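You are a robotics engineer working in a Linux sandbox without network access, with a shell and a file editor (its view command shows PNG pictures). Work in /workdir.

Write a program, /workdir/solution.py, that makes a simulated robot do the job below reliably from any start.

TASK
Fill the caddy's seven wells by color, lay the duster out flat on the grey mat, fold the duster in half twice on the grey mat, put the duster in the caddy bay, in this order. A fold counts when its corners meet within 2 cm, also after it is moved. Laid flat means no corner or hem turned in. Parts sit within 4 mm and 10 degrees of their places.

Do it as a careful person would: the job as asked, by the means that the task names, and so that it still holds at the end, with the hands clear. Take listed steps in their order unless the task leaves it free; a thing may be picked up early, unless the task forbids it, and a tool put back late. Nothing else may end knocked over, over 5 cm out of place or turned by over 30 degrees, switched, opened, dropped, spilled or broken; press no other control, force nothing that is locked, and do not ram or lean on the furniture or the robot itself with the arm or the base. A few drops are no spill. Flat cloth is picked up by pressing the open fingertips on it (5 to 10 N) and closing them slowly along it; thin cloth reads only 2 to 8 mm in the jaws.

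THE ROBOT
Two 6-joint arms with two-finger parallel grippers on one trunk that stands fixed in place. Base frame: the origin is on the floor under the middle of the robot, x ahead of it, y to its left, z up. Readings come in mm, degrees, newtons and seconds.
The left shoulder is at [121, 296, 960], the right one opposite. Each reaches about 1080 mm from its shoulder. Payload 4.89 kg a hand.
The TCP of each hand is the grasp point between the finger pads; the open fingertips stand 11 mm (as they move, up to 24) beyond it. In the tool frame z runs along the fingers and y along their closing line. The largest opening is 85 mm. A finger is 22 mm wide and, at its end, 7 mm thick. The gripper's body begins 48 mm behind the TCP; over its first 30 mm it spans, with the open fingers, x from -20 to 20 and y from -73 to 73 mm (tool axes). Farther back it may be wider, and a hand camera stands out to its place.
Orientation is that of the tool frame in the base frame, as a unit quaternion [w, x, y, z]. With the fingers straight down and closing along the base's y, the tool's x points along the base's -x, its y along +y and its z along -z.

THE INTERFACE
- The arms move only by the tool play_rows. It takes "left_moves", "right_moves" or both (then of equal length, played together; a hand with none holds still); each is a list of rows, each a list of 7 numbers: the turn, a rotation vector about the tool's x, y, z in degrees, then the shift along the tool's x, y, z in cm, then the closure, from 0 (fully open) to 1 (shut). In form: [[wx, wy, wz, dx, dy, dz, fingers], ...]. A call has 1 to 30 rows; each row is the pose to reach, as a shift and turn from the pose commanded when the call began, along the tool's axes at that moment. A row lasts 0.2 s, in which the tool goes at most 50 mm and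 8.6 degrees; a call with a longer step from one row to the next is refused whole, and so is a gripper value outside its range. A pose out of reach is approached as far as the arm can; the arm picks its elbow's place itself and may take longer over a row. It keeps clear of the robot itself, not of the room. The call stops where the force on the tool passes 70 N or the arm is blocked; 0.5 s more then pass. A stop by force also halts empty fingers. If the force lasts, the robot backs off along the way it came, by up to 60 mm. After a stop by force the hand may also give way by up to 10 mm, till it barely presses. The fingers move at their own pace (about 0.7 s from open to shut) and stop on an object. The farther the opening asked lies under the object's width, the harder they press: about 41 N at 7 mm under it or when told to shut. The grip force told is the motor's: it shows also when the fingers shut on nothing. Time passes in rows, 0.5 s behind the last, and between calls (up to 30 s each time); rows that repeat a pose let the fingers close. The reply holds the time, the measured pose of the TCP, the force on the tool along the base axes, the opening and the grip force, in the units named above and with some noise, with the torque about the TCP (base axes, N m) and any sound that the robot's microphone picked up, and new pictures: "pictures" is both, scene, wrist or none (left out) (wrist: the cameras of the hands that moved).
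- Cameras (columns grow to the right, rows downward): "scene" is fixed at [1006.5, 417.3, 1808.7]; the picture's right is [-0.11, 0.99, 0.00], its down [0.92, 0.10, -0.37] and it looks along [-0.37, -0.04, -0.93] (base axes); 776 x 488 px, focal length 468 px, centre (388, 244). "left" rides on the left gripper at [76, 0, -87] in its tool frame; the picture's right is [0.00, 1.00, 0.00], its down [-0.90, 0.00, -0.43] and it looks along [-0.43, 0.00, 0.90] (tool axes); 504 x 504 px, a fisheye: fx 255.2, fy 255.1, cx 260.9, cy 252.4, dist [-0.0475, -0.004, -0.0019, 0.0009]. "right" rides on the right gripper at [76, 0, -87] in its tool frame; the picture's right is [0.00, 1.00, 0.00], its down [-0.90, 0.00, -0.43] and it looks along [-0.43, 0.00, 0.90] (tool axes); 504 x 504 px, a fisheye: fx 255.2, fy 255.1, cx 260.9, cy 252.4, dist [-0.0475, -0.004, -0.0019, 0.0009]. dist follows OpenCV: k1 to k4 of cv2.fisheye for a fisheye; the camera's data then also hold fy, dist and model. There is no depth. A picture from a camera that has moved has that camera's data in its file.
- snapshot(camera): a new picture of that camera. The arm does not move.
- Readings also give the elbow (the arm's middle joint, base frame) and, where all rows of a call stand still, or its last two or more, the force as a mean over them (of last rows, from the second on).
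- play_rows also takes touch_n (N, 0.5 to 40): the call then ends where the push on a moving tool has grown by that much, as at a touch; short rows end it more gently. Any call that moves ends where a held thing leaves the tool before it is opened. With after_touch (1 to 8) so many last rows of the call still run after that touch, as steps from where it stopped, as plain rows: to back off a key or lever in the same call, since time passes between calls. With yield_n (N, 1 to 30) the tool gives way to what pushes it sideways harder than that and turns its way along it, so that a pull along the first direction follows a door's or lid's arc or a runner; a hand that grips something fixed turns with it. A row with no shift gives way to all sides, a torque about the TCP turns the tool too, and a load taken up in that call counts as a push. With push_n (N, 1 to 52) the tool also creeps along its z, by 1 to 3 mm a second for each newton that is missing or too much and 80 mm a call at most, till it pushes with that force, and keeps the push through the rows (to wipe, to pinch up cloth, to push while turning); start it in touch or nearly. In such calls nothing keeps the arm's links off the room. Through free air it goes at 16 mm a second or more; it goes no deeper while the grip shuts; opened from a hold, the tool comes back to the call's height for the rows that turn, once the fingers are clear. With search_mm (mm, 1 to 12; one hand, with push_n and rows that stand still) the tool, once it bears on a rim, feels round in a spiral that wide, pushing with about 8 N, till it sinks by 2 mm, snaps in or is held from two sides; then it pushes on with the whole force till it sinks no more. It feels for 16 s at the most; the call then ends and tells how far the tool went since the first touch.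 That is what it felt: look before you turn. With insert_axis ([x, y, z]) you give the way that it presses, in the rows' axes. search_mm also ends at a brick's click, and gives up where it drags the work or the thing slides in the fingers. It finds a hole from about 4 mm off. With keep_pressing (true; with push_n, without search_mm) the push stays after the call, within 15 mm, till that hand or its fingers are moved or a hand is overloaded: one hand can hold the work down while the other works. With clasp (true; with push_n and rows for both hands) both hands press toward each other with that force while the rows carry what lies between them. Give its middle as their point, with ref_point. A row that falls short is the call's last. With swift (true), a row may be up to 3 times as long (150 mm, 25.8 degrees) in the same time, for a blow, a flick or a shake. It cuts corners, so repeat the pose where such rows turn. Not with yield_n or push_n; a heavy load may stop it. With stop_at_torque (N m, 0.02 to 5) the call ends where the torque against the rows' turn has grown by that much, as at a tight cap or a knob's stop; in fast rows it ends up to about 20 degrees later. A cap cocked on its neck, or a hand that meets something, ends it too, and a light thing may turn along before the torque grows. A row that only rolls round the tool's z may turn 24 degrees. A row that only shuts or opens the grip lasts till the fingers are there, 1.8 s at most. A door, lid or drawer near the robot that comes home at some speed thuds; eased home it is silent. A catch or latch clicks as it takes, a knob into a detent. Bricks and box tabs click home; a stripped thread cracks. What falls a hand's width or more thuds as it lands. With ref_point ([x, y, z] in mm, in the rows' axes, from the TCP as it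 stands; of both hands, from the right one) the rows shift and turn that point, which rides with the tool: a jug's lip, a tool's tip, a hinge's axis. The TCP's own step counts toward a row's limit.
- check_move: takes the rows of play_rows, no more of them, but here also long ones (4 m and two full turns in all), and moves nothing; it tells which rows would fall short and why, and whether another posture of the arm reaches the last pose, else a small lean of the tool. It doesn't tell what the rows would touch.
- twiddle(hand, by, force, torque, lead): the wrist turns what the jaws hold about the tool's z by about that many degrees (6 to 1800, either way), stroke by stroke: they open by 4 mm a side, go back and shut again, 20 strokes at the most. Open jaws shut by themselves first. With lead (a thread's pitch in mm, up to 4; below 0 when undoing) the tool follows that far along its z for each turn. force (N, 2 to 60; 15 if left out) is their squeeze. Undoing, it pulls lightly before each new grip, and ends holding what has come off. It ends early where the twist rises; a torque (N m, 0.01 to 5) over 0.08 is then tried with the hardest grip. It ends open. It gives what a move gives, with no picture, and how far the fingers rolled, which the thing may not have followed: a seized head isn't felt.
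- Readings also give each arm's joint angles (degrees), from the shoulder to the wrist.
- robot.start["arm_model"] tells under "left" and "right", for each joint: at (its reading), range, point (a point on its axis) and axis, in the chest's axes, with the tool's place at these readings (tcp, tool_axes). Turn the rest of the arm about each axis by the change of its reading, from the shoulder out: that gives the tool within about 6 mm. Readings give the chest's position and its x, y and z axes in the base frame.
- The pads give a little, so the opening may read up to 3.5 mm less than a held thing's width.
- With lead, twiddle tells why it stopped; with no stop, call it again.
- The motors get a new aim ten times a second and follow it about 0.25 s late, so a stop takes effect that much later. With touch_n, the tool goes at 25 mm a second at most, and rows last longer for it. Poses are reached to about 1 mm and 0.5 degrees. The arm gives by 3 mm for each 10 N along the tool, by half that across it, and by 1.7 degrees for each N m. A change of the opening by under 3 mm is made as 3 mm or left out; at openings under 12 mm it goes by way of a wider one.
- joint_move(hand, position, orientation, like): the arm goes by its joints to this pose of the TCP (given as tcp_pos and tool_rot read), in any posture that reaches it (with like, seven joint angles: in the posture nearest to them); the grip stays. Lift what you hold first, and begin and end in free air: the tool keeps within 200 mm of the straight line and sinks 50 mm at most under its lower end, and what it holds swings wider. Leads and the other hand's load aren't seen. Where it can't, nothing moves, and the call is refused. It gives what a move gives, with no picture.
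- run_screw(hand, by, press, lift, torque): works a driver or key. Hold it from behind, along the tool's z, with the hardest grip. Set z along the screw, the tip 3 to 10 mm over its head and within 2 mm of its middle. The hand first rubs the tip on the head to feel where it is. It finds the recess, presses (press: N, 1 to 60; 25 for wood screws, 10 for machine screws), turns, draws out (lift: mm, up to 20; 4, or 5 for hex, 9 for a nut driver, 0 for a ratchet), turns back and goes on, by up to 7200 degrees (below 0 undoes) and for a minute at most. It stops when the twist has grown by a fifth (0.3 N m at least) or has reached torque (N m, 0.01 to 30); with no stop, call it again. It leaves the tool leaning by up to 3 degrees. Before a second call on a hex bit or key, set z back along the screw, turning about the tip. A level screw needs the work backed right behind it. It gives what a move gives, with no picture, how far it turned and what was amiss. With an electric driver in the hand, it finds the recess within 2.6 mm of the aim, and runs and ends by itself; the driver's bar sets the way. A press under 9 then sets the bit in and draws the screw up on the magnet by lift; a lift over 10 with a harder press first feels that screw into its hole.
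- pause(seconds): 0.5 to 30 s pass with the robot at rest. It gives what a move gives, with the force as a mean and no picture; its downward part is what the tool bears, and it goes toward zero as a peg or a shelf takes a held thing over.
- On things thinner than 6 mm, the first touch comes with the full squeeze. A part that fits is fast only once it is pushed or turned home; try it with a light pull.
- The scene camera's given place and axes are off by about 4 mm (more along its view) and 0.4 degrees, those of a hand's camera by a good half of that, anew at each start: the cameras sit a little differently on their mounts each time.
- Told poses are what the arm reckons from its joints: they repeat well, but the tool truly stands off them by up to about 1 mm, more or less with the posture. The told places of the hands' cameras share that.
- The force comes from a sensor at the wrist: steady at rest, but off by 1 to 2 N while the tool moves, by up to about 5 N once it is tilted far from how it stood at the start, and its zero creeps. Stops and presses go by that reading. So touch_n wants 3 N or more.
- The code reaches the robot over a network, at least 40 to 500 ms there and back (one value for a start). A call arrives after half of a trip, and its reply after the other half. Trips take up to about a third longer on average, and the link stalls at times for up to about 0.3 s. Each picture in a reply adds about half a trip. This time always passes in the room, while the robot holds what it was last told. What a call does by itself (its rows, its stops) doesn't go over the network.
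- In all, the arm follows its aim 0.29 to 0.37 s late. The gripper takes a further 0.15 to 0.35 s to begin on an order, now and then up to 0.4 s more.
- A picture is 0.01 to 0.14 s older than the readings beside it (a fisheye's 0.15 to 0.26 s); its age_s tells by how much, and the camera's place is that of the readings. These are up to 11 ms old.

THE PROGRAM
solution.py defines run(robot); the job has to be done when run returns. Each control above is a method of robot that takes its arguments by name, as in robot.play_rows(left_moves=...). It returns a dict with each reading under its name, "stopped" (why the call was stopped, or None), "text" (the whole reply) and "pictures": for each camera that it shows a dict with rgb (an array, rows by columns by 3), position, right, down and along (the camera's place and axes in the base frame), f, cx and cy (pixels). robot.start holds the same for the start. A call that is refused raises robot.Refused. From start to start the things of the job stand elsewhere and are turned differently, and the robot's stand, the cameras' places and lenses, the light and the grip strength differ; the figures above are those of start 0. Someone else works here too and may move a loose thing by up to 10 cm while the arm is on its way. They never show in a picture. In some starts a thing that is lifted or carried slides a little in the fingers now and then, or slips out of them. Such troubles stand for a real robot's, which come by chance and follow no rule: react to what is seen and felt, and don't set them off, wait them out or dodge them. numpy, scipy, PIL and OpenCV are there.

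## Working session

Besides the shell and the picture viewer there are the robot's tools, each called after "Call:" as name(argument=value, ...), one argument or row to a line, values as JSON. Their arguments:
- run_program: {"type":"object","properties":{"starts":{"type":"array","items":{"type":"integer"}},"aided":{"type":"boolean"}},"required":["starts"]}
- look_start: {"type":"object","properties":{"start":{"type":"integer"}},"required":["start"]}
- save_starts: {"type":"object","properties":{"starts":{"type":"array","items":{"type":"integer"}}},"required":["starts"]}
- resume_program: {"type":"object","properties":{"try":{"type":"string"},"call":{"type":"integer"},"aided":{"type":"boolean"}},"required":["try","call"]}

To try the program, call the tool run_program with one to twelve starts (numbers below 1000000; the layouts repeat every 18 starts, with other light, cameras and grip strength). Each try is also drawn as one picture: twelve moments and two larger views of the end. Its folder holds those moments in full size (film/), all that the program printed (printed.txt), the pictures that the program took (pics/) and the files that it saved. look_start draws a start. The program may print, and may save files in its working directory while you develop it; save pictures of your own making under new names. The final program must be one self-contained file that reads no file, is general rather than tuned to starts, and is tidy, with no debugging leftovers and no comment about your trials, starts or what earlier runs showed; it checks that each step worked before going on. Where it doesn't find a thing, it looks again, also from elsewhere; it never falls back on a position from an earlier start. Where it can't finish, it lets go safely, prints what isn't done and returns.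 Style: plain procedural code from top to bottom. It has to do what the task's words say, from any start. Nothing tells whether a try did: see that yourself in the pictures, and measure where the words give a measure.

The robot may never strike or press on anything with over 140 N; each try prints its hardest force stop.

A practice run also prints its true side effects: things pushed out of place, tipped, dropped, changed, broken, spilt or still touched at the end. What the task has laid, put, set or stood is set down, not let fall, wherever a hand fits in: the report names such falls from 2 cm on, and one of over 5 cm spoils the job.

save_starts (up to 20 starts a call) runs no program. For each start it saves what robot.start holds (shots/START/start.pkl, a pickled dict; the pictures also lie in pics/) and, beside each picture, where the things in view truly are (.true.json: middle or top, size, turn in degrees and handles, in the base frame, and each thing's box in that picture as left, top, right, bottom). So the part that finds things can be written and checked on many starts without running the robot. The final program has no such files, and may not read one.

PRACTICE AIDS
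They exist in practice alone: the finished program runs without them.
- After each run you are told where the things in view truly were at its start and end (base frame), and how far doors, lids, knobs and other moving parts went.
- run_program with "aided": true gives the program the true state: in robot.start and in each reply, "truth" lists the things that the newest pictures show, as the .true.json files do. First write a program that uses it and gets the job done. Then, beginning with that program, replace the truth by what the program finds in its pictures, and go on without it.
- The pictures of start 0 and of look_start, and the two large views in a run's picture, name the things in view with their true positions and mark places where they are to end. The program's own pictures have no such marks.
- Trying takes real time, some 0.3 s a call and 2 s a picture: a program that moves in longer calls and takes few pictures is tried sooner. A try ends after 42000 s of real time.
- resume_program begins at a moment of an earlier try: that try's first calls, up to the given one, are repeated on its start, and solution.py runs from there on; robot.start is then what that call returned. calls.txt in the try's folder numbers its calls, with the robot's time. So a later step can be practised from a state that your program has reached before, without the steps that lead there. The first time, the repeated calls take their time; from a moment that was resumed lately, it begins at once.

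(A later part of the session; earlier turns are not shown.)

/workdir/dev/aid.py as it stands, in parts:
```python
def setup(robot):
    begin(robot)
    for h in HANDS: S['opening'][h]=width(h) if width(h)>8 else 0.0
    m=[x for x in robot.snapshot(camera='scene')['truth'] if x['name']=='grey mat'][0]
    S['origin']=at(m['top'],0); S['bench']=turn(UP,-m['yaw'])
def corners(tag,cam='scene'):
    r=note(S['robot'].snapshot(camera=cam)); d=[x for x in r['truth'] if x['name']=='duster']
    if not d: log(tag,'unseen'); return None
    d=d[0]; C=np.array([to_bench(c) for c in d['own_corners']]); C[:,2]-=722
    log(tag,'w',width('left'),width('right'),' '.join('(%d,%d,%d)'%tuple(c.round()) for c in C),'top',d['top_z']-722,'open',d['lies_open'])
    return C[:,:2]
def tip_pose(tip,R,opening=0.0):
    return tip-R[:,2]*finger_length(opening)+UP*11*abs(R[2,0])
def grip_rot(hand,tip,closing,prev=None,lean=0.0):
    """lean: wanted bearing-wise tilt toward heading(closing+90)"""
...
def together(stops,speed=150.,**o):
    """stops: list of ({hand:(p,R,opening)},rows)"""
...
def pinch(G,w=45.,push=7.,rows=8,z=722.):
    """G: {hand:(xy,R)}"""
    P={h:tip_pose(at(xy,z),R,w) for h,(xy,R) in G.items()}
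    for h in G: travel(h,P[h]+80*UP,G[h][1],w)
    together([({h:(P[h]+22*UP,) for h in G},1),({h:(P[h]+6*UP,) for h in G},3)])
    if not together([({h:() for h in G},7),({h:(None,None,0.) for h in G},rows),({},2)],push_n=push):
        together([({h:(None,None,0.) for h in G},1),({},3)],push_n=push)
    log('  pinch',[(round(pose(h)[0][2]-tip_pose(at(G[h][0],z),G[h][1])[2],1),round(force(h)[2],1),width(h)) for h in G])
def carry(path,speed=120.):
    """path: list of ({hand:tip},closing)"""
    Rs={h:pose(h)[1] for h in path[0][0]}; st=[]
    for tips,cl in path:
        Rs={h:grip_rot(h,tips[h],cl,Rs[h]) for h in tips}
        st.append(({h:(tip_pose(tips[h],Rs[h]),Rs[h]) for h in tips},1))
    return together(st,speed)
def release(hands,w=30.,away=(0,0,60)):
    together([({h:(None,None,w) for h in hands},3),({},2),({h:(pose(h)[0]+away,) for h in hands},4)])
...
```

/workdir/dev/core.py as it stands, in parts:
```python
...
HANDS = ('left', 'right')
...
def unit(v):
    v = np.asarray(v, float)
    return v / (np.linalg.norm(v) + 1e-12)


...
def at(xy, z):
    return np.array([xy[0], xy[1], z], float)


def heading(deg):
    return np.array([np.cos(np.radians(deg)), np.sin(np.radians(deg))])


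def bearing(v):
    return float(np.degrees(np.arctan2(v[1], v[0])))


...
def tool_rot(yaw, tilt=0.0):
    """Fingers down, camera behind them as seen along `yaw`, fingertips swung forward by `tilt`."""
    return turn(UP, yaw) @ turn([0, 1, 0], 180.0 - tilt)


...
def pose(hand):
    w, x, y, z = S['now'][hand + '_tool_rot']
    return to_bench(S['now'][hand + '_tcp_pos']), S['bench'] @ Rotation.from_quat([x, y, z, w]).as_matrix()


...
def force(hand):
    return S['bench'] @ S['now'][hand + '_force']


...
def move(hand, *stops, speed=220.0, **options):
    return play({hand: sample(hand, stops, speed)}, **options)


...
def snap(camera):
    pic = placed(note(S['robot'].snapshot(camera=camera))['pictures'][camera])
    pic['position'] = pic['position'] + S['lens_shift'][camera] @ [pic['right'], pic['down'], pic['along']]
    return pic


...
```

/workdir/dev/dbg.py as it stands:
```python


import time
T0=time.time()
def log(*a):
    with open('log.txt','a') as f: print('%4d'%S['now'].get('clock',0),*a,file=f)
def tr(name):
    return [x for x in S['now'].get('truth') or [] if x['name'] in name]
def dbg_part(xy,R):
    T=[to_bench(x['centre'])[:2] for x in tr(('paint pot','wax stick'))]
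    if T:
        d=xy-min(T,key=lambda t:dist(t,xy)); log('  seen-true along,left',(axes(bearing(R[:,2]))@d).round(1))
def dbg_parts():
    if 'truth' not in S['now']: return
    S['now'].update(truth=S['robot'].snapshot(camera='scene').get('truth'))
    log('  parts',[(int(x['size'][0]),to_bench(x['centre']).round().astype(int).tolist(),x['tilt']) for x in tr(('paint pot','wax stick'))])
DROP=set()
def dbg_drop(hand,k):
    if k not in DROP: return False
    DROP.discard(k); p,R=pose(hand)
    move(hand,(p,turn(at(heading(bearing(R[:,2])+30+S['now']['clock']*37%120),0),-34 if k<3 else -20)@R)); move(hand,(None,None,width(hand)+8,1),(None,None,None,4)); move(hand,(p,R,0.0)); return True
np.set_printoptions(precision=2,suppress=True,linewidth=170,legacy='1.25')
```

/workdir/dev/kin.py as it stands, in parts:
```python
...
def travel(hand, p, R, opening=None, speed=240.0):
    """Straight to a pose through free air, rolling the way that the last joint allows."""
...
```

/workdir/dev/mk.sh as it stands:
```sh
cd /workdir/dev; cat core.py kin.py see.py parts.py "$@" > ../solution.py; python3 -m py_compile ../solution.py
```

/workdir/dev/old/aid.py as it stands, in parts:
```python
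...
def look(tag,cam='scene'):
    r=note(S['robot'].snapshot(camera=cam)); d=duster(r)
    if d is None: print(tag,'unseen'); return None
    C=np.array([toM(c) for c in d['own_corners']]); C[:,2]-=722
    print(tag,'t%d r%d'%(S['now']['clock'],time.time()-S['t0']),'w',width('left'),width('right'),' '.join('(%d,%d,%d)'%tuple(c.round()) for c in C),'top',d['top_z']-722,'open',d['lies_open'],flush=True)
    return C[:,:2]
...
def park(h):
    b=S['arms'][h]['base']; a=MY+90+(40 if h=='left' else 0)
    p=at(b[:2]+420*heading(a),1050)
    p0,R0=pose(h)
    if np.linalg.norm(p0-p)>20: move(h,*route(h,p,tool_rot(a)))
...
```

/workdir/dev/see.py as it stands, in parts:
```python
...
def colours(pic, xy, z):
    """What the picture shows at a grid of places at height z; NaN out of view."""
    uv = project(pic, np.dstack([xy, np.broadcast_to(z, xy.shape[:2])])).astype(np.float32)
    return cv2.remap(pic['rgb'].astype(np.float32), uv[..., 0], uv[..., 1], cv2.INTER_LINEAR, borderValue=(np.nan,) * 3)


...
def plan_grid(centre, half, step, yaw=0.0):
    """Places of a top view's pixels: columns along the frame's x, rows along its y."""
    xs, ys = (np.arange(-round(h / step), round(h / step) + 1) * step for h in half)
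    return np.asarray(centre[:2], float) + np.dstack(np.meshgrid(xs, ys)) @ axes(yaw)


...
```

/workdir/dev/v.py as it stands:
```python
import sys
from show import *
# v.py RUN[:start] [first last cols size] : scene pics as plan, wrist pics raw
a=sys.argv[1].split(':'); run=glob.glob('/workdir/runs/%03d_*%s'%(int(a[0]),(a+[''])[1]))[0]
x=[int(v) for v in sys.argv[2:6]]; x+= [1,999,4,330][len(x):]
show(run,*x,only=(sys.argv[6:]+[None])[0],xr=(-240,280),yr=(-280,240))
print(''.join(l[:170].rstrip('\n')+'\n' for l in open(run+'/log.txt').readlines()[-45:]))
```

```bash
cd /workdir; cat dev/see.py dev/show.py dev/util.py dev/e3.py; cat dev/old/aid.py | head -80
```

```text
def project(pic, points):
    """Pixels of points given in the base frame."""
    d = np.asarray(points, float) - pic['position']
    x, y, z = d @ pic['right'], d @ pic['down'], d @ pic['along']
    if pic.get('model') == 'fisheye':
        r = np.hypot(x, y) + 1e-9
        t = np.arctan2(r, z)
        k = np.polyval([*pic['dist'][::-1], 1.0], t * t) * t / r
        k = np.where(t < 1.08, k, 1e3)
    else:
        k = 1.0 / np.maximum(z, 1e-3)
    return np.stack([pic['cx'] + pic['f'] * k * x, pic['cy'] + pic.get('fy', pic['f']) * k * y], -1)


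def colours(pic, xy, z):
    """What the picture shows at a grid of places at height z; NaN out of view."""
    uv = project(pic, np.dstack([xy, np.broadcast_to(z, xy.shape[:2])])).astype(np.float32)
    return cv2.remap(pic['rgb'].astype(np.float32), uv[..., 0], uv[..., 1], cv2.INTER_LINEAR, borderValue=(np.nan,) * 3)


def tone(rgb):
    return np.log(rgb + 25.0)


def fit_ring(pic, centre, z, radius, slack=3.0):
    """Centre, radius and edge share of the round edge nearest to a guess."""
    centre = np.array(centre[:2], float)
    rays = heading(np.arange(0, 360, 5.0)).T
    for reach in (slack, 1.5):
        radii = radius + np.arange(-reach - 0.5, reach + 0.6, 0.125)
        patch = np.nan_to_num(np.sqrt(colours(pic, centre + rays[:, None] * radii[None, :, None], z)))
        edge = np.linalg.norm(patch[:, 8:] - patch[:, :-8], axis=2)
        edge = cv2.GaussianBlur(edge, (7, 1), 1.5)
        found, strength = radii[4:-4][edge.argmax(1)], edge.max(1)
        A = np.column_stack([rays, np.ones(len(rays))])
        trust = np.minimum(strength / 1.0, 1.0)
        fit = np.array([0.0, 0.0, np.median(found)])
        for scale in (reach, 1.0, 0.5, 0.3, 0.3, 0.3):
            w = trust / (1 + ((A @ fit - found) / scale) ** 2) + 1e-6
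            fit = np.linalg.lstsq(A * w[:, None], found * w, rcond=None)[0]
        centre, radius = centre + fit[:2], fit[2]
    return centre, radius, float(np.mean((abs(A @ fit - found) < 0.6) & (strength > 0.25)))


def plan_grid(centre, half, step, yaw=0.0):
    """Places of a top view's pixels: columns along the frame's x, rows along its y."""
    xs, ys = (np.arange(-round(h / step), round(h / step) + 1) * step for h in half)
    return np.asarray(centre[:2], float) + np.dstack(np.meshgrid(xs, ys)) @ axes(yaw)


def contrast(image, blur):
    """Light and dark against the surroundings, from -1 to 1; 0 out of view."""
    grey = tone(image.mean(2))
    seen = np.isfinite(grey).astype(np.float32)
    grey = np.nan_to_num(grey)
    around = cv2.GaussianBlur(grey, (0, 0), blur) / (cv2.GaussianBlur(seen, (0, 0), blur) + 1e-6)
    return (np.tanh((grey - around) / 0.15) * seen).astype(np.float32)


def best_match(field, grid, pattern, yaws):
    """Score, place and turn at which a pattern fits a top view best."""
    side = int(np.hypot(*pattern.shape)) // 2
    middle = (np.array(pattern.shape[::-1]) - 1) / 2
    best = (-1.0, None, None)
    for yaw in yaws:
        A = axes(yaw).T
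        turned = cv2.warpAffine(pattern, np.column_stack([A, side - A @ middle]), (2 * side + 1, 2 * side + 1))
        score = cv2.filter2D(field, -1, turned, borderType=cv2.BORDER_CONSTANT) / np.sum(pattern ** 2)
        spot = np.unravel_index(score.argmax(), score.shape)
        best = max(best, (float(score[spot]), grid[spot], float(yaw)), key=lambda b: b[0])
    return best


def mat_edges(pic, centre, yaw, slack):
    """Points on the mat's outline near a guess of it, with the outward direction there."""
    along = np.linspace(-0.9, 0.9, 30)
    sides = np.array([[1.0, 0.0], [0.0, 1.0], [-1.0, 0.0], [0.0, -1.0]])
    spots = np.concatenate([(side + along[:, None] * side[::-1]) * MAT_HALF for side in sides]) @ axes(yaw) + centre
    outward = np.repeat(sides, len(along), axis=0)
    steps = np.arange(-slack - 3, slack + 3.1, 0.5)
    strip = colours(pic, spots[:, None] + (outward @ axes(yaw))[:, None] * steps[None, :, None], MAT_TOP).mean(2)
    rise = cv2.GaussianBlur(np.nan_to_num(strip[:, 12:] - strip[:, :-12]), (9, 1), 2.0)
    good = (rise.max(1) > 25) & np.isfinite(strip).all(1)
    return (spots + outward @ axes(yaw) * steps[6:-6][rise.argmax(1)][:, None])[good], outward[good]


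def fit_mat(pic, centre, yaw):
    """The mat's middle and turn from its outline, and the share of the outline that fits."""
    for slack in (14.0, 6.0):
        points, outward = mat_edges(pic, centre, yaw, slack)
        if len(points) < 20:
            return centre, yaw, 0.0
        miss = lambda v: np.sum((points - v[:2]) @ axes(v[2]).T * outward, 1) - abs(outward) @ MAT_HALF * v[3]
        fit = least_squares(miss, [*centre, yaw, 1.0], loss='cauchy', f_scale=1.5).x
        centre, yaw = fit[:2], fit[2]
    return centre, yaw, np.sum(abs(miss(fit)) < 2.5) / 120


def find_mat(pic):
    grid = plan_grid((750.0, 150.0), (600.0, 800.0), 6.0)
    drawn = np.where((abs(plan_grid((0, 0), MAT_HALF + 36, 6.0)) < MAT_HALF).all(2), 60.0, 160.0)
    _, centre, yaw = best_match(contrast(colours(pic, grid, MAT_TOP), 3.0), grid, contrast(drawn[..., None], 3.0), np.arange(0, 180, 3))
    return fit_mat(pic, centre, yaw if heading(yaw + 90.0) @ centre > 0 else yaw - 180.0)


def without_hand(pic):
    """A hand camera's picture with the rows that show the fingers blanked."""
    rgb = pic['rgb'].astype(np.float32)
    rgb[int(pic['cy']) + 14:] = np.nan
    return {**pic, 'rgb': rgb}


def true_up(hand, pic):
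    """Corrects the hand camera's sideways place by the seam between the shut fingers."""
    p, R = pose(hand)
    across, along = np.meshgrid(np.arange(-12.0, 12.0, 0.1), np.arange(-2.0, 16.0))
    points = p + np.dstack([np.full_like(across, 11.0), across, along]) @ R.T
    profile = ndimage.gaussian_filter1d(tone(colours(pic, points[..., :2], points[..., 2])).mean((0, 2)), 3.0)
    dip = np.minimum(profile[:-50], profile[50:]) - profile[25:-25]
    if dip.max() > 0.12:
        S['lens_shift'][hand][0] -= across[0, 25 + dip.argmax()]
    log('true_up', hand, dip.max().round(2), S['lens_shift']) #DBG


def colour_gap(a, b, shade=0.4):
    """Difference of two tones, in which light and shade count by this share only."""
    d = a - b
    return np.linalg.norm(d - (1.0 - shade) * d.mean(-1, keepdims=True), axis=-1)
import sys,glob,re
from util import *
# usage: show.py run matx maty yaw [first last]
def mat_of(run):
    i=int(re.search(r'start(\d+)',run).group(1))%18
    m=[x for x in truth(i) if x['name']=='grey mat'][0]
    return m['top'],m['yaw']
def show(run,a=1,b=999,n=4,size=380,only=None,xr=(-300,400),yr=(-350,350)):
    run=glob.glob(f'/workdir/runs/{int(run):03d}_*')[0] if str(run).isdigit() else run
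    c,yaw=mat_of(run); ims=[]
    for f in sorted(glob.glob(run+'/pics/*.png'),key=lambda f:int(f.split('/')[-1].split('_')[0])):
        k=int(f.split('/')[-1].split('_')[0])
        if not a<=k<=b or (only and only not in f): continue
        p=load_pic(f)
        im=ortho(p,c,yaw,xr,yr,724,(xr[1]-xr[0])/size) if 'scene' in f else (p['rgb'][::-1,::-1][130:470,70:410] if p['down'][2]>0.7 else p['rgb'])
        im=cv2.resize(im,(size,size),interpolation=cv2.INTER_AREA)
        cv2.putText(im,f.split('/')[-1][:-4],(4,16),0,0.5,(255,0,0),1); ims.append(im)
    save('a.png',grid(ims,n)); print(len(ims))
if __name__=='__main__':
    show(*[int(x) if x.isdigit() else x for x in sys.argv[1:]])
import json,pickle,numpy as np,cv2
def load_start(i):
    return pickle.load(open(f'/workdir/shots/{i}/start.pkl','rb'))
def truth(i,cam='scene'):
    return json.load(open(f'/workdir/shots/{i}/pics/000_{cam}.true.json'))['things']
def load_pic(path):
    p=json.load(open(path[:-4]+'.json'))
    for k in ('position','right','down','along','dist'):
        if k in p: p[k]=np.array(p[k],float)
    p['rgb']=cv2.imread(path)[:,:,::-1].copy()
    return p
def project(p,P):
    d=np.asarray(P,float)-p['position']
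    x,y,z=d@p['right'],d@p['down'],d@p['along']
    if p.get('model')=='fisheye':
        r=np.hypot(x,y)+1e-9; t=np.arctan2(r,z); k=p['dist']
        td=t*(1+k[0]*t**2+k[1]*t**4+k[2]*t**6+k[3]*t**8)
        return np.stack([p['cx']+p['f']*td*x/r,p['cy']+p['fy']*td*y/r],-1)
    return np.stack([p['cx']+p['f']*x/z,p['cy']+p['f']*y/z],-1)
def ortho(p,c,yaw,xr,yr,z,res=1.0):
    xs=np.arange(xr[0],xr[1],res); ys=np.arange(yr[1],yr[0],-res)
    X,Y=np.meshgrid(xs,ys); a=np.radians(yaw)
    P=np.stack([c[0]+np.cos(a)*X-np.sin(a)*Y,c[1]+np.sin(a)*X+np.cos(a)*Y,np.full_like(X,z,dtype=float)],-1)
    uv=project(p,P).astype(np.float32)
    return cv2.remap(p['rgb'],uv[...,0],uv[...,1],cv2.INTER_CUBIC)
def save(name,rgb): cv2.imwrite('/workdir/my/'+name,np.ascontiguousarray(rgb[:,:,::-1]))
def grid(ims,n):
    ims=list(ims)
    while len(ims)%n: ims.append(np.zeros_like(ims[0]))
    return np.vstack([np.hstack(ims[i:i+n]) for i in range(0,len(ims),n)])


def run(robot):
    begin(robot)
    centre,yaw,q=find_mat(placed(robot.start['pictures']['scene']))
    S['origin']=at(centre,0); S['bench']=turn(UP,-yaw)
    _,c,cy=find_caddy(placed(robot.start['pictures']['scene']),(0,50),(750,330))
    S['caddy']=c,cy
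    hand=min(HANDS,key=lambda h:dist(shoulder(h),c))
    park('left' if hand=='right' else 'right')
    DROP.update([int(centre[0]*100)%3,3+int(centre[1]*100)%4])
    try:
        fill_wells(hand)
    except Trouble as e: print(e)
    dbg_parts()
    print(S['now']['clock'],time.time()-T0)

import time
def setup(robot,tag=None):
    begin(robot)
    for h in ('left','right'): S['grip'][h]=closure(width(h)) if width(h)>8 else 1.0
    global M,MY,toM
    T=robot.start.get('truth') or []
    m=[x for x in T if x['name']=='grey mat']
    if not m:
        T=robot.snapshot(camera='scene')['truth']; m=[x for x in T if x['name']=='grey mat']
    m=m[0]
    c=np.array(m['top'][:2]); ex=heading(m['yaw']); ey=heading(m['yaw']+90); MY=m['yaw']
    M=lambda x,y,z: at(c+x*ex+y*ey,z)
    toM=lambda p: np.array([(np.array(p[:2])-c)@ex,(np.array(p[:2])-c)@ey]+list(p[2:]))
    S['t0']=time.time()
    return T
def duster(r):
    d=[x for x in r['truth'] if x['name']=='duster']
    return d[0] if d else None
def look(tag,cam='scene'):
    r=note(S['robot'].snapshot(camera=cam)); d=duster(r)
    if d is None: print(tag,'unseen'); return None
    C=np.array([toM(c) for c in d['own_corners']]); C[:,2]-=722
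    print(tag,'t%d r%d'%(S['now']['clock'],time.time()-S['t0']),'w',width('left'),width('right'),' '.join('(%d,%d,%d)'%tuple(c.round()) for c in C),'top',d['top_z']-722,'open',d['lies_open'],flush=True)
    return C[:,:2]
def closure(w): return float(np.clip((85-w)/85,0,1))
def tipl(w): return float(np.interp(w,[0,20,42,60,85],[23.5,23.3,21.8,18.5,10.7]))
def tcp_for(tip,R,w=0):
    return tip-R[:,2]*tipl(w)+UP*11*abs(R[2,0])
def grip_rot(hand,tip,closing,spare=12):
    best=None
    for yaw in (closing+90,closing-90):
        for tilt in range(-40,31,5):
            R=tool_rot(yaw,tilt)
            m,roll,_=posture(hand,tcp_for(tip,R),R)
            cost=abs(tilt)+abs(roll)/20+1000*(abs(roll)>165)+10*max(0,spare-m)
            if best is None or cost<best[0]: best=(cost,R,yaw,tilt)
    return best
def route(hand,p,R):
    """stops to p,R that keep the last joint inside its range"""
    p0,R0=pose(hand)
    r0,r1=posture(hand,p0,R0)[1],posture(hand,p,R)[1]
    if abs(r1-r0)<120: return [(p,R)]
    mid=(p0+p)/2; Rm=tool_rot(0,0); Rm=tool_rot((r0+r1)/2-posture(hand,mid,Rm)[1])
    return [(mid,Rm),(p,R)]
def park(h):
    b=S['arms'][h]['base']; a=MY+90+(40 if h=='left' else 0)
    p=at(b[:2]+420*heading(a),1050)
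    p0,R0=pose(h)
    if np.linalg.norm(p0-p)>20: move(h,*route(h,p,tool_rot(a)))
def pinch(hand,tip,R,w=40,push=7,rows=8,quiet=False):
    g=closure(w); p=tcp_for(tip,R,w)
    move(hand,*[s+(g,) for s in route(hand,p+UP*70,R)],(p+UP*12,R,g,2))
    r=move(hand,(p-UP*6,R,g,4),touch_n=4)
    z0=pose(hand)[0][2]-p[2]
    r=move(hand,(None,None,g,2),(None,None,1.0,rows),(None,None,1.0,2),push_n=push)
    st=r['stopped']
    if st: r=move(hand,(None,None,1.0,3),push_n=push)
    if not quiet: print('  pinch touch %.1f end %.1f f %.1f w %.1f'%(z0,pose(hand)[0][2]-p[2],force(hand)[2],width(hand)),'STOP' if st else '')
    return width(hand)>0.8
def both(stops,speed=150,**o):
    """stops: list of {hand:(p,R,g)} with optional 'n'"""
    cur={h:(*pose(h),S['grip'][h]) for h in ('left','right')}
    tr={h:[] for h in cur}
    for st in stops:
        nxt={};n=st.get('n',1)
        for h in cur:
            s=st.get(h,(None,None,None)); s=tuple(s)+(None,)*(3-len(s))
            nxt[h]=tuple(c if x is None else x for c,x in zip(cur[h],s))
            rv=Rotation.from_matrix(cur[h][1].T@nxt[h][1]).as_rotvec()
            n=max(n,int(np.ceil(np.linalg.norm(nxt[h][0]-cur[h][0])/(0.2*speed))),int(np.ceil(np.degrees(np.linalg.norm(rv))/8)))
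        for h in cur:
            (p,R,g),(q,Q,k)=cur[h],nxt[h]; rv=Rotation.from_matrix(R.T@Q).as_rotvec()
            for t in np.arange(1,n+1)/n: tr[h].append((p+t*(q-p),R@Rotation.from_rotvec(t*rv).as_matrix(),g+t*(k-g)))
        cur=nxt
    return play(tr,**o)
H=('left','right')
def pinch2(tips,Rs,w=40,push=7,rows=8):
    g=closure(w); P={h:tcp_for(tips[h],Rs[h],w) for h in H}
    for h in H: move(h,*[s+(g,) for s in route(h,P[h]+UP*80,Rs[h])])
```

View /workdir/start0/pics/000_scene.png

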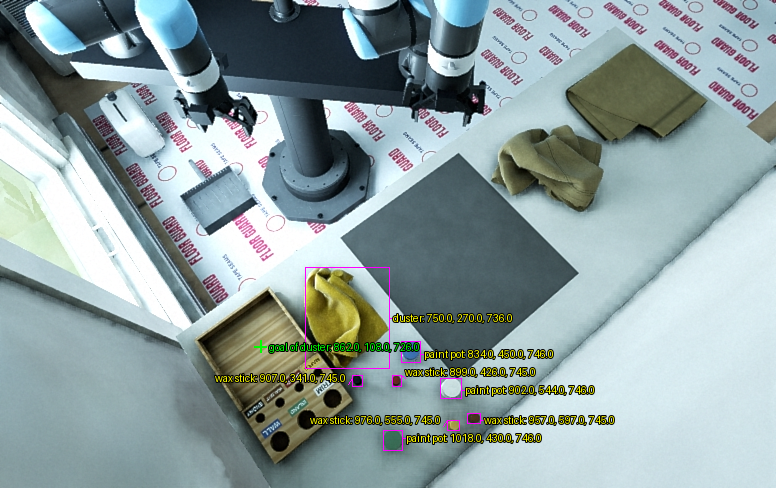

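```bash
cd /workdir/dev; python3 v.py 33 56 999 4 330; ls ../runs | tr '\n' ' '
```

```text
7
 133   pinch [(2.0, 6.9, 4.4)]
 133 pinched w 85.1 4.4 (-134,-101,2) (160,-90,2) (158,-93,2) (-140,-103,2) top 18.0 open 0.49
 136 1 w 85.1 2.1 (-134,-101,2) (122,-19,6) (135,-35,2) (-139,-104,2) top 110.0 open 0.41
 138 2 w 85.1 2.1 (-134,-101,2) (38,13,35) (41,12,10) (-139,-104,2) top 140.0 open 0.31
 140 SHORT  ['reach, approached as far as the arm can: row 5 (row 5: joint 3 at its end (1 is at the shoulder); short by 9.0 mm and 0.0 degrees)']
 140 3 w 85.1 2.1 (-134,-101,2) (3,-1,17) (23,-6,7) (-139,-103,1) top 112.0 open 0.26
 141 SHORT  ['reach, approached as far as the arm can: row 1 (row 1: joint 3 at its end (1 is at the shoulder); short by 8.0 mm and 0.0 degrees)']
 141 down w 85.1 2.1 (-134,-101,2) (4,-1,16) (24,-7,9) (-139,-104,1) top 106.0 open 0.26
 145 SHORT  ['reach, approached as far as the arm can: row 7 (row 7: joint 3 at its end (1 is at the shoulder); short by 8.0 mm and 0.0 degrees)']
 145 rel w 85.1 30.0 (-134,-101,2) (20,-11,11) (34,-18,7) (-139,-104,1) top 27.0 open 0.27
 149 end w 85.1 30.0 (-134,-101,2) (20,-11,11) (34,-18,7) (-139,-104,1) top 27.0 open 0.27

002_start1 003_start0 004_start1 005_start1 006_start1 007_start1 008_start0 008_start1 008_start2 008_start3 008_start4 008_start8 009_start2 009_start3 010_start2 010_start3 011_start3 012_start3 013_start3 014_start3 015_start3 016_start3 017_start0 017_start3 018_start0 018_start3 019_start0 019_start3 020_start19 020_start20 020_start22 020_start23 020_start25 020_start26 020_start28 020_start33 021_start0 021_start3 022_start0 022_start3 023_start3 024_start3 025_start1 025_start2 025_start5 025_start6 026_start11 026_start2 026_start3 026_start7 027_start3 028_start3 029_start3 030_start3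 031_start3 032_start3 033_start3 
```

View /workdir/my/a.png

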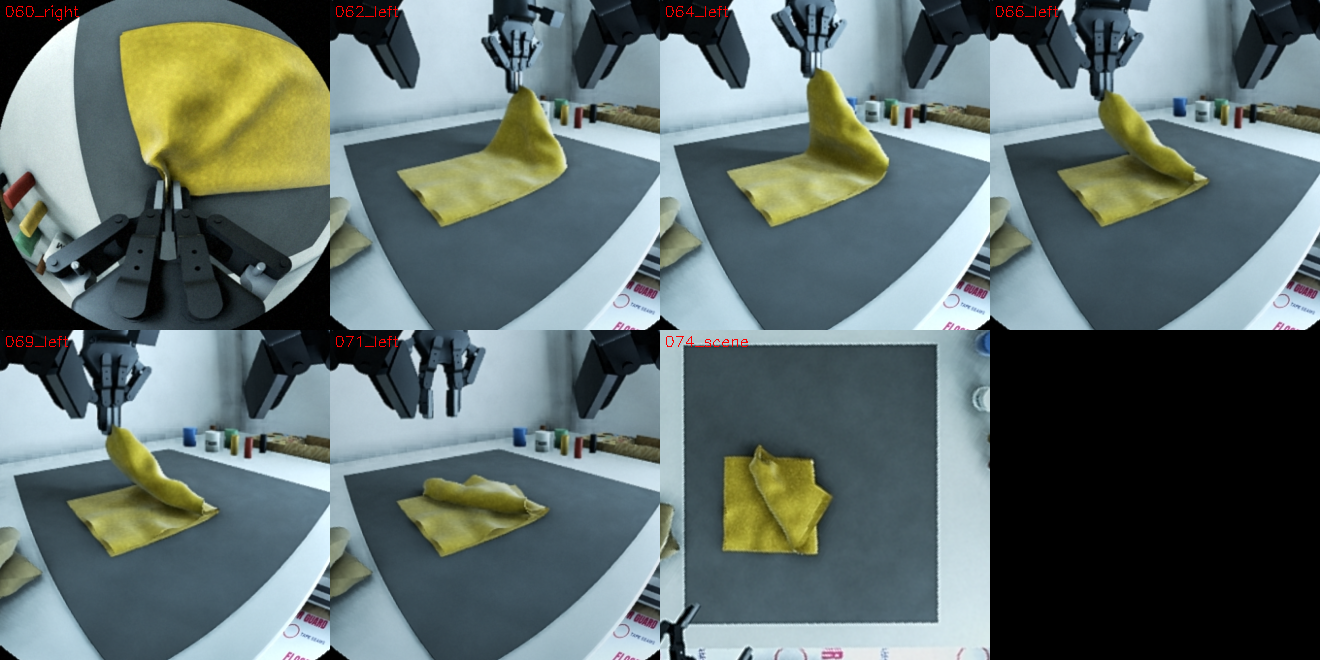

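```bash
cd /workdir; ls runs/028_start3; cat runs/028_start3/log.txt | cut -c1-170; cut -c1-110 runs/028_start3/calls.txt | sed -n 18,40p; cat dev/e2.py; cat dev/e4.py | head -40
```

```text
calls.txt
film
film.png
log.txt
pics
printed.txt
solution.py
  71 start w 43.1 43.1 (-147,-195,1) (148,-190,2) (138,78,1) (-139,75,1) top 18.0 open 0.94
  94   pinch [(1.3, 7.9, 4.8), (1.8, 8.4, 2.1)]
  97 up w 2.1 2.1 (-142,-138,31) (145,-144,31) (151,-143,34) (-143,-138,33) top 175.0 open 0.1
 111 fold1 w 29.6 30.4 (-147,-106,1) (147,-100,4) (153,-100,3) (-144,-105,1) top 20.0 open 0.49
18 63.8 s play_rows
19 68.3 s play_rows
20 68.5 s snapshot
21 68.7 s snapshot
22 70.0 s play_rows
23 71.2 s play_rows
24 71.3 s snapshot
25 76.2 s play_rows
26 80.5 s play_rows
27 83.2 s play_rows
28 94.4 s play_rows
29 97.2 s play_rows
30 97.3 s snapshot
31 100.2 s play_rows
32 103.4 s play_rows
33 108.0 s play_rows
34 111.7 s play_rows
35 111.8 s snapshot

def run(robot):
    setup(robot)
    C=look('start')
    V=[(32,48,4,7),(32,48,8,7),(25,40,12,10),(40,55,6,12)]
    for i,(bite,w,roll,push) in enumerate(V):
        h=('right','left')[i%2]
        k=(1,2) if h=='right' else (0,3)
        f=np.array([-1.,0]) if h=='right' else np.array([1.,0])
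        x=max(C[k[0]][0],C[k[1]][0]) if h=='right' else min(C[k[0]][0],C[k[1]][0])
        print(V[i],h)
        scoop(h,np.array([x,25]),f,bite,w,roll,push)
        p=pose(h)[0]
        move(h,(p+UP*60+W(f)*15,None),(None,None,None,3),speed=100); look(' up',h)
        move(h,(p+UP*12,None),(None,None,0.3,4),(p+UP*70,None),speed=100); C=look(' dn',h)

import pickle
def run(robot):
    begin(robot)
    centre,yaw,q=find_mat(placed(robot.start['pictures']['scene']))
    S['origin']=at(centre,0); S['bench']=turn(UP,-yaw)
    _,c,cy=find_caddy(placed(robot.start['pictures']['scene']),(0,50),(750,330))
    S['caddy']=c,cy
    hand=min(HANDS,key=lambda h:dist(shoulder(h),c)); park('left' if hand=='right' else 'right')
    def parts():
        S['now'].update(truth=S['robot'].snapshot(camera=hand).get('truth'))
        return [dict(r=x['size'][0]/2,c=to_bench(x['centre']),tilt=x['tilt'],raw=x) for x in tr(('paint pot','wax stick'))]
    true_up(hand, look_from(hand, S['caddy'][0], 1000.0, 0.0)); read_caddy(hand)
    between=(S['caddy'][0]+[MAT_HALF[0]-60.0,MAT_HALF[1]+60.0])/2
    D=dict(labels=S['labels'],caddy=S['caddy'],between=between,surveys=[],close=[])
    D['surveys'].append((look_from(hand,between,1090.,0.),parts())); home=pose(hand)
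    rng=np.random.default_rng(int(abs(centre[0]*100)))
    for rnd in range(2):
        P=D['surveys'][-1][1]
        todo=[x for x in P if x['tilt']<5 and (x['r']>15)==(rnd==0)]
        for x in todo:
            xy=x['c'][:2]; r=POT if x['r']>15 else STICK
            a,b,t=plan_carry(hand,0 if r==POT else 3,xy,[(y['c'][:2],y['r']) for y in P if y is not x]); R=reach_rot(a,t)
            travel(hand,holding_pose(xy,TABLE+PART_HEIGHT[r],R)+LIFT*UP,R,2*r+36)
            if pick_part(hand,r,xy,R):
                p=pose(hand)[0]; move(hand,(p,turn(at(heading(a+90+rng.uniform(-60,60)),0),-28)@R)); move(hand,(None,None,2*r+14,1),(None,None,None,4)); move(hand,(p+20*UP,R))
        travel(hand,*home,0.); D['surveys'].append((look(hand),parts()))
    for x in D['surveys'][-1][1]:
        xy=x['c'][:2]+rng.uniform(-4,4,2); r=POT if x['r']>15 else STICK
        a,b,t=plan_carry(hand,0 if r==POT else 3,xy,[]); R=reach_rot(a,t)
        travel(hand,holding_pose(xy,TABLE+PART_HEIGHT[r],R)+LIFT*UP,R,2*r+36)
        D['close'].append((look(hand),xy,x))
    pickle.dump(D,open('data.pkl','wb'))
    log([(x['r'],x['c'].round().tolist(),x['tilt']) for x in D['surveys'][-1][1]]); log(D['surveys'][-1][1][0]['raw'])
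```

```bash
cd /workdir; tail -32 runs/028_start3/solution.py | head -30; cd dev; python3 v.py 28 1 999 4 330 | head -3
```

```text
    """G: {hand:(xy,R)}"""
    P={h:tip_pose(at(xy,z),R,w) for h,(xy,R) in G.items()}
    for h in G: travel(h,P[h]+80*UP,G[h][1],w)
    together([({h:(P[h]+22*UP,) for h in G},1),({h:(P[h]+6*UP,) for h in G},3)])
    if not together([({h:() for h in G},7),({h:(None,None,0.) for h in G},rows),({},2)],push_n=push):
        together([({h:(None,None,0.) for h in G},1),({},3)],push_n=push)
    log('  pinch',[(round(pose(h)[0][2]-tip_pose(at(G[h][0],z),G[h][1])[2],1),round(force(h)[2],1),width(h)) for h in G])
def carry(path,speed=120.):
    """path: list of ({hand:tip},closing)"""
    Rs={h:pose(h)[1] for h in path[0][0]}; st=[]
    for tips,cl in path:
        Rs={h:grip_rot(h,tips[h],cl,Rs[h]) for h in tips}
        st.append(({h:(tip_pose(tips[h],Rs[h]),Rs[h]) for h in tips},1))
    return together(st,speed)
def release(hands,w=30.,away=(0,0,60)):
    together([({h:(None,None,w) for h in hands},3),({},2),({h:(pose(h)[0]+away,) for h in hands},4)])


def run(robot):
    setup(robot)
    for h in HANDS: move(h,(pose(h)[0]+60*UP,None))
    C=corners('start')
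    mid=C.mean(0); E=[C[0]+unit(C[3]-C[0])*149,C[1]+unit(C[2]-C[1])*149]
    u=unit(E[1]-E[0]); cl=bearing(u)+90; f=heading(cl)
    T={'left':E[0]+u*25,'right':E[1]-u*25}
    pinch({h:(T[h],grip_rot(h,at(T[h],722),cl)) for h in HANDS})
    carry([({h:at(T[h],722+60) for h in HANDS},cl),({h:at(T[h]-f*100,722+165) for h in HANDS},cl)])
    corners('up')
    carry([({h:at(T[h]-f*(100-d),722+z) for h in HANDS},cl) for d,z in ((30,125),(170,12))])
    release(HANDS)
5
  71 start w 43.1 43.1 (-147,-195,1) (148,-190,2) (138,78,1) (-139,75,1) top 18.0 open 0.94
  94   pinch [(1.3, 7.9, 4.8), (1.8, 8.4, 2.1)]
```

View /workdir/my/a.png

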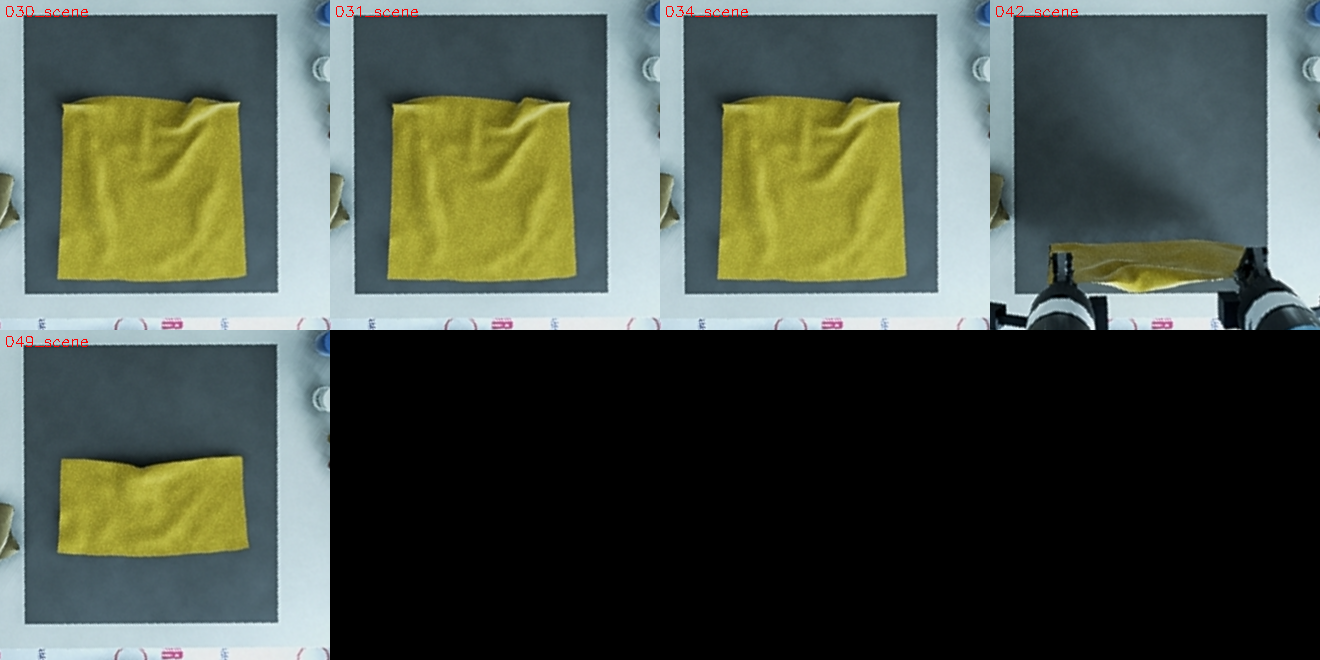

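```bash
cd /workdir/dev; cat >> aid.py <<'EOF'
def yellow(rgb):
    return (np.minimum(rgb[...,0],rgb[...,1])-rgb[...,2])/(np.maximum(rgb[...,0],rgb[...,1])+20.)
def hem_at(pic,spot,out,z=723.):
    """where the yellow ends along `out` through spot"""
    g=plan_grid(spot,(30.,8.),0.5,bearing(out)); y=np.nan_to_num(yellow(colours(pic,g,z))).mean(0)
    k=np.argmax(-np.convolve(y,[1,1,1,1,0,-1,-1,-1,-1],'valid'))+4
    return g[16,k]
def carry2(path,speed=120.):
    """path: list of offsets from the present pose, same for both hands"""
    P={h:pose(h) for h in HANDS}
    return together([({h:(P[h][0]+d,P[h][1]) for h in HANDS},1) for d in np.array(path,float)],speed)
EOF
cat > e1.py <<'EOF'


def run(robot):
    setup(robot)
    C=corners('start')
    E=[C[0]+unit(C[3]-C[0])*145,C[1]+unit(C[2]-C[1])*145]
    u=unit(E[1]-E[0]); cl=bearing(u)+90; f=heading(cl)
    T={'left':E[0]+u*25,'right':E[1]-u*25}
    pinch({h:(T[h],grip_rot(h,at(T[h],722),cl)) for h in HANDS})
    carry([({h:at(T[h],722+60) for h in HANDS},cl),({h:at(T[h]-f*100,722+165) for h in HANDS},cl)])
    carry([({h:at(T[h]-f*(100-d),722+z) for h in HANDS},cl) for d,z in ((30,125),(170,12))])
    release(HANDS)
    for h in HANDS: park(h)
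    C=corners('fold1')
    u=unit(C[1]+C[2]-C[0]-C[3]); f=heading(bearing(u)+90); N=C.mean(0)
    R=tool_rot(bearing(f),30.)
    travel('right',tip_pose(at(N,722+60),R,45),R,45.)
    pic=look('right'); N=hem_at(pic,N,-f); O=hem_at(snap('scene'),N+f*143,f,728.)
    log('N',N,'O',O)
EOF
sh mk.sh dbg.py aid.py e1.py
```

```text
(no output)
```

Call:
resume_program(
  try="028_start3",
  call=24,
  aided=true,
)

```text
start 3: the program ran to its end; ended at 117 s after 16 calls; force stops 0; side effects: none; picture: runs/034_start3/film.png
truly, at the start (base frame, mm): paint pot middle [931.0, -249.0, 746.0], turned -151.0 degrees; paint pot middle [926.0, -325.0, 746.0], turned 73.0 degrees; paint pot middle [1018.0, -252.0, 746.0], turned 13.0 degrees; wax stick middle [869.0, -263.0, 745.0], turned -116.0 degrees; wax stick middle [827.0, -264.0, 745.0], turned -18.0 degrees; wax stick middle [1026.0, -364.0, 745.0], turned 45.0 degrees; wax stick middle [830.0, -346.0, 745.0], turned -105.0 degrees; duster middle [654.0, -272.0, 735.0], its own corners [[638.0, -208.0, 721.0], [557.0, -256.0, 721.0], [773.0, -309.0, 721.0], [727.0, -180.0, 722.0]], 32% lying open; grey mat top [798.0, 25.0, 722.0], turned -90.0 degrees; caddy bay top [686.0, -483.0, 726.0], turned -90.0 degrees; touch-up caddy middle [748.0, -483.0, 738.0], turned -90.0 degrees
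truly, at the end (base frame, mm): paint pot middle [931.0, -249.0, 746.0], turned -151.0 degrees; paint pot middle [926.0, -325.0, 746.0], turned 73.0 degrees; paint pot middle [1018.0, -252.0, 746.0], turned 13.0 degrees; wax stick middle [869.0, -263.0, 745.0], turned -116.0 degrees; wax stick middle [827.0, -264.0, 745.0], turned -18.0 degrees; wax stick middle [1026.0, -364.0, 745.0], turned 45.0 degrees; wax stick middle [830.0, -346.0, 745.0], turned -105.0 degrees; duster middle [749.0, -8.0, 730.0], its own corners [[626.0, 124.0, 723.0], [713.0, -155.0, 728.0], [713.0, -158.0, 727.0], [852.0, 92.0, 723.0]], 53% lying open; grey mat top [798.0, 25.0, 722.0], turned -90.0 degrees; caddy bay top [686.0, -483.0, 726.0], turned -90.0 degrees; work shorts middle [768.0, 380.0, 746.0], its own corners (two of the hem, then the upper outer ends) [[845.0, 352.0, 721.0], [668.0, 344.0, 721.0], [779.0, 384.0, 741.0], [789.0, 355.0, 748.0]], the middle of its top edge [840.0, 339.0, 744.0], 21% lying open
```

```bash
cd /workdir/dev; python3 v.py 34 34 999 4 330; cat ../runs/034_start3/printed.txt | head -5; tail -18 ../runs/034_start3/calls.txt
```

```text
6
  71 start w 43.1 43.1 (-147,-195,1) (148,-190,2) (138,78,1) (-139,75,1) top 18.0 open 0.94
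  95   pinch [(1.4, 5.8, 6.5), (1.8, 7.7, 5.1)]
  96 SHORT stopped in row 5 (left hand): the held thing left the tool; the comman []
 111 fold1 w 30.0 30.0 (-99,-172,1) (180,-85,6) (183,-85,5) (-67,54,1) top 37.0 open 0.53
 116 N [ 47.49 -89.91] O [58.74 24.53]

23 71.2 s play_rows
24 71.3 s snapshot
25 71.6 s snapshot
26 71.9 s snapshot
27 77.2 s play_rows
28 80.8 s play_rows
29 83.7 s play_rows
30 95.0 s play_rows
31 96.7 s play_rows
32 99.7 s play_rows
33 103.5 s play_rows
34 108.1 s play_rows
35 111.5 s play_rows
36 111.7 s snapshot
37 115.1 s play_rows
38 116.1 s play_rows
39 116.3 s snapshot
40 116.5 s snapshot
```

View /workdir/my/a.png

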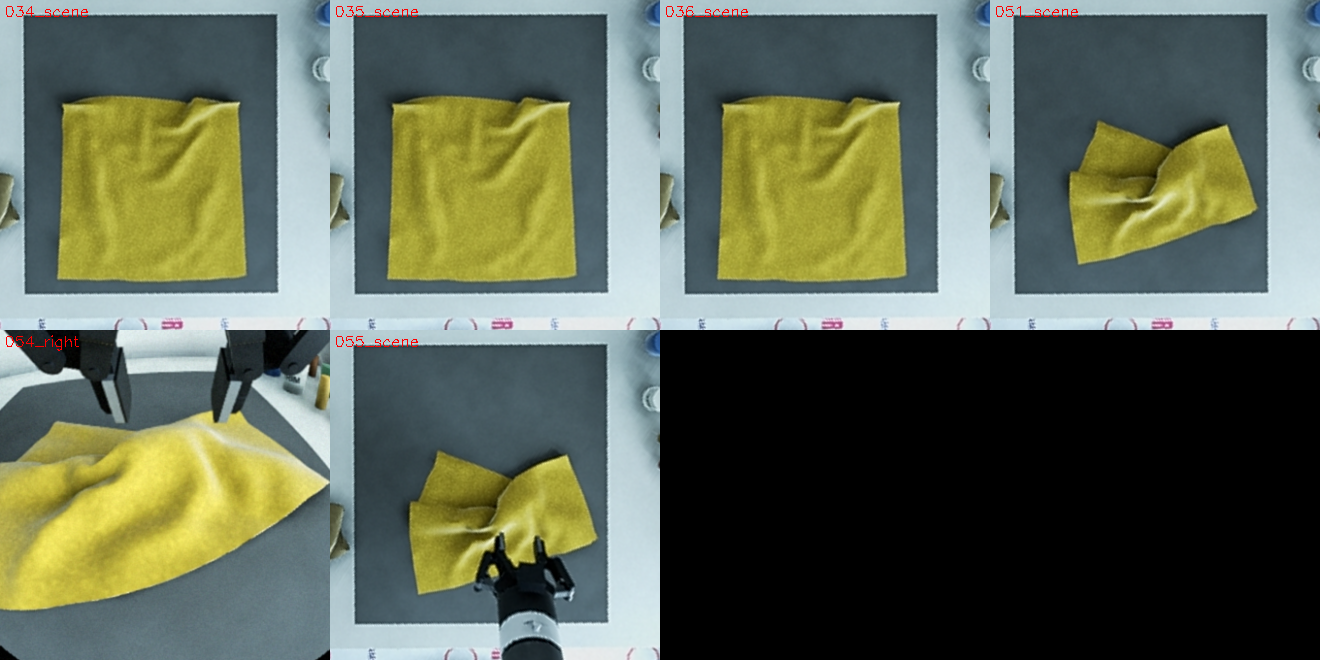

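```bash
cd /workdir/dev; python3 - <<'EOF'
s=open('e1.py').read()
s=s.replace("*145","*144").replace("for h in HANDS})\n    carry([({h:at(T[h],722+60)","for h in HANDS},42.,7.)\n    carry([({h:at(T[h],722+60)")
open('e1.py','w').write(s)
EOF
sh mk.sh dbg.py aid.py e1.py; grep -n "42.,7." e1.py | wc -l
```

```text
1
```

Call:
resume_program(
  try="028_start3",
  call=24,
  aided=true,
)

```text
start 3: the program ran to its end; ended at 113 s after 16 calls; force stops 0; side effects: none; picture: runs/035_start3/film.png
truly, at the start (base frame, mm): paint pot middle [931.0, -249.0, 746.0], turned -151.0 degrees; paint pot middle [926.0, -325.0, 746.0], turned 73.0 degrees; paint pot middle [1018.0, -252.0, 746.0], turned 13.0 degrees; wax stick middle [869.0, -263.0, 745.0], turned -116.0 degrees; wax stick middle [827.0, -264.0, 745.0], turned -18.0 degrees; wax stick middle [1026.0, -364.0, 745.0], turned 45.0 degrees; wax stick middle [830.0, -346.0, 745.0], turned -105.0 degrees; duster middle [654.0, -272.0, 735.0], its own corners [[638.0, -208.0, 721.0], [557.0, -256.0, 721.0], [773.0, -309.0, 721.0], [727.0, -180.0, 722.0]], 32% lying open; grey mat top [798.0, 25.0, 722.0], turned -90.0 degrees; caddy bay top [686.0, -483.0, 726.0], turned -90.0 degrees; touch-up caddy middle [748.0, -483.0, 738.0], turned -90.0 degrees
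truly, at the end (base frame, mm): paint pot middle [931.0, -249.0, 746.0], turned -151.0 degrees; paint pot middle [926.0, -325.0, 746.0], turned 73.0 degrees; paint pot middle [1018.0, -252.0, 746.0], turned 13.0 degrees; wax stick middle [869.0, -263.0, 745.0], turned -116.0 degrees; wax stick middle [827.0, -264.0, 745.0], turned -18.0 degrees; wax stick middle [1026.0, -364.0, 745.0], turned 45.0 degrees; wax stick middle [830.0, -346.0, 745.0], turned -105.0 degrees; duster middle [756.0, 25.0, 724.0], its own corners [[686.0, 174.0, 723.0], [694.0, -121.0, 726.0], [693.0, -127.0, 726.0], [687.0, 171.0, 723.0]], 50% lying open; grey mat top [798.0, 25.0, 722.0], turned -90.0 degrees; caddy bay top [686.0, -483.0, 726.0], turned -90.0 degrees; work shorts middle [768.0, 380.0, 746.0], its own corners (two of the hem, then the upper outer ends) [[845.0, 352.0, 721.0], [668.0, 344.0, 721.0], [779.0, 384.0, 741.0], [789.0, 355.0, 748.0]], the middle of its top edge [840.0, 339.0, 744.0], 21% lying open
```

```bash
cd /workdir/dev; python3 v.py 35 37 999 4 330; tail -3 ../runs/035_start3/calls.txt
```

```text
3
  71 start w 43.1 43.1 (-147,-195,1) (148,-190,2) (138,78,1) (-139,75,1) top 18.0 open 0.94
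  90   pinch [(1.3, 8.0, 1.5), (1.8, 7.1, 2.1)]
 107 fold1 w 29.6 30.0 (-149,-112,1) (146,-104,4) (152,-105,4) (-146,-111,1) top 16.0 open 0.5
 112 N [   0.93 -115.5 ] O [-2.57 32.46]

38 112.1 s play_rows
39 112.3 s snapshot
40 112.5 s snapshot
```

View /workdir/my/a.png

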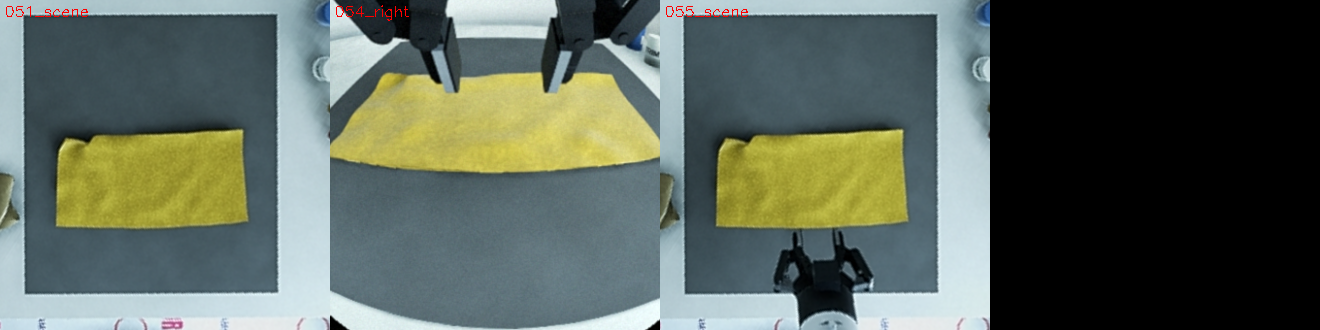

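```bash
cd /workdir/dev; cat > e1.py <<'EOF'


def run(robot):
    setup(robot)
    f=heading(91.); N=np.array([0.9,-115.5]); O=np.array([-2.6,32.5]); h='right'
    R=tool_rot(bearing(f),30.)
    tip=lambda d,z,w=45.:(tip_pose(at(N+f*(d+9.5),722+z),R,w),R,w)
    move(h,tip(8,20),(*tip(8,5),3))
    move(h,(None,None,None,5),push_n=5.); log('pressed',pose(h)[0]-tip(8,0)[0],force(h))
    snap(h)
    p=pose(h)[0]; move(h,(p+at(f*18,0),R,None,6),(None,None,None,2),push_n=5.); corners('slid',h)
    move(h,(*tip(26,25),3),tip(5,25),(None,None,None,3)); corners('lifted',h)
    log(hem_at(snap(h),N,-f))
EOF
sh mk.sh dbg.py aid.py e1.py; sed -i 's/(p\[.rgb.\]\[::-1,::-1\]\[130:470,70:410\] if p\[.down.\]\[2\]>0.7 else p\[.rgb.\])/(p["rgb"][::-1,::-1][130:470,70:410] if p["down"][2]>0.7 else p["rgb"][10:350,90:430])/' show.py
```

```text
(no output)
```

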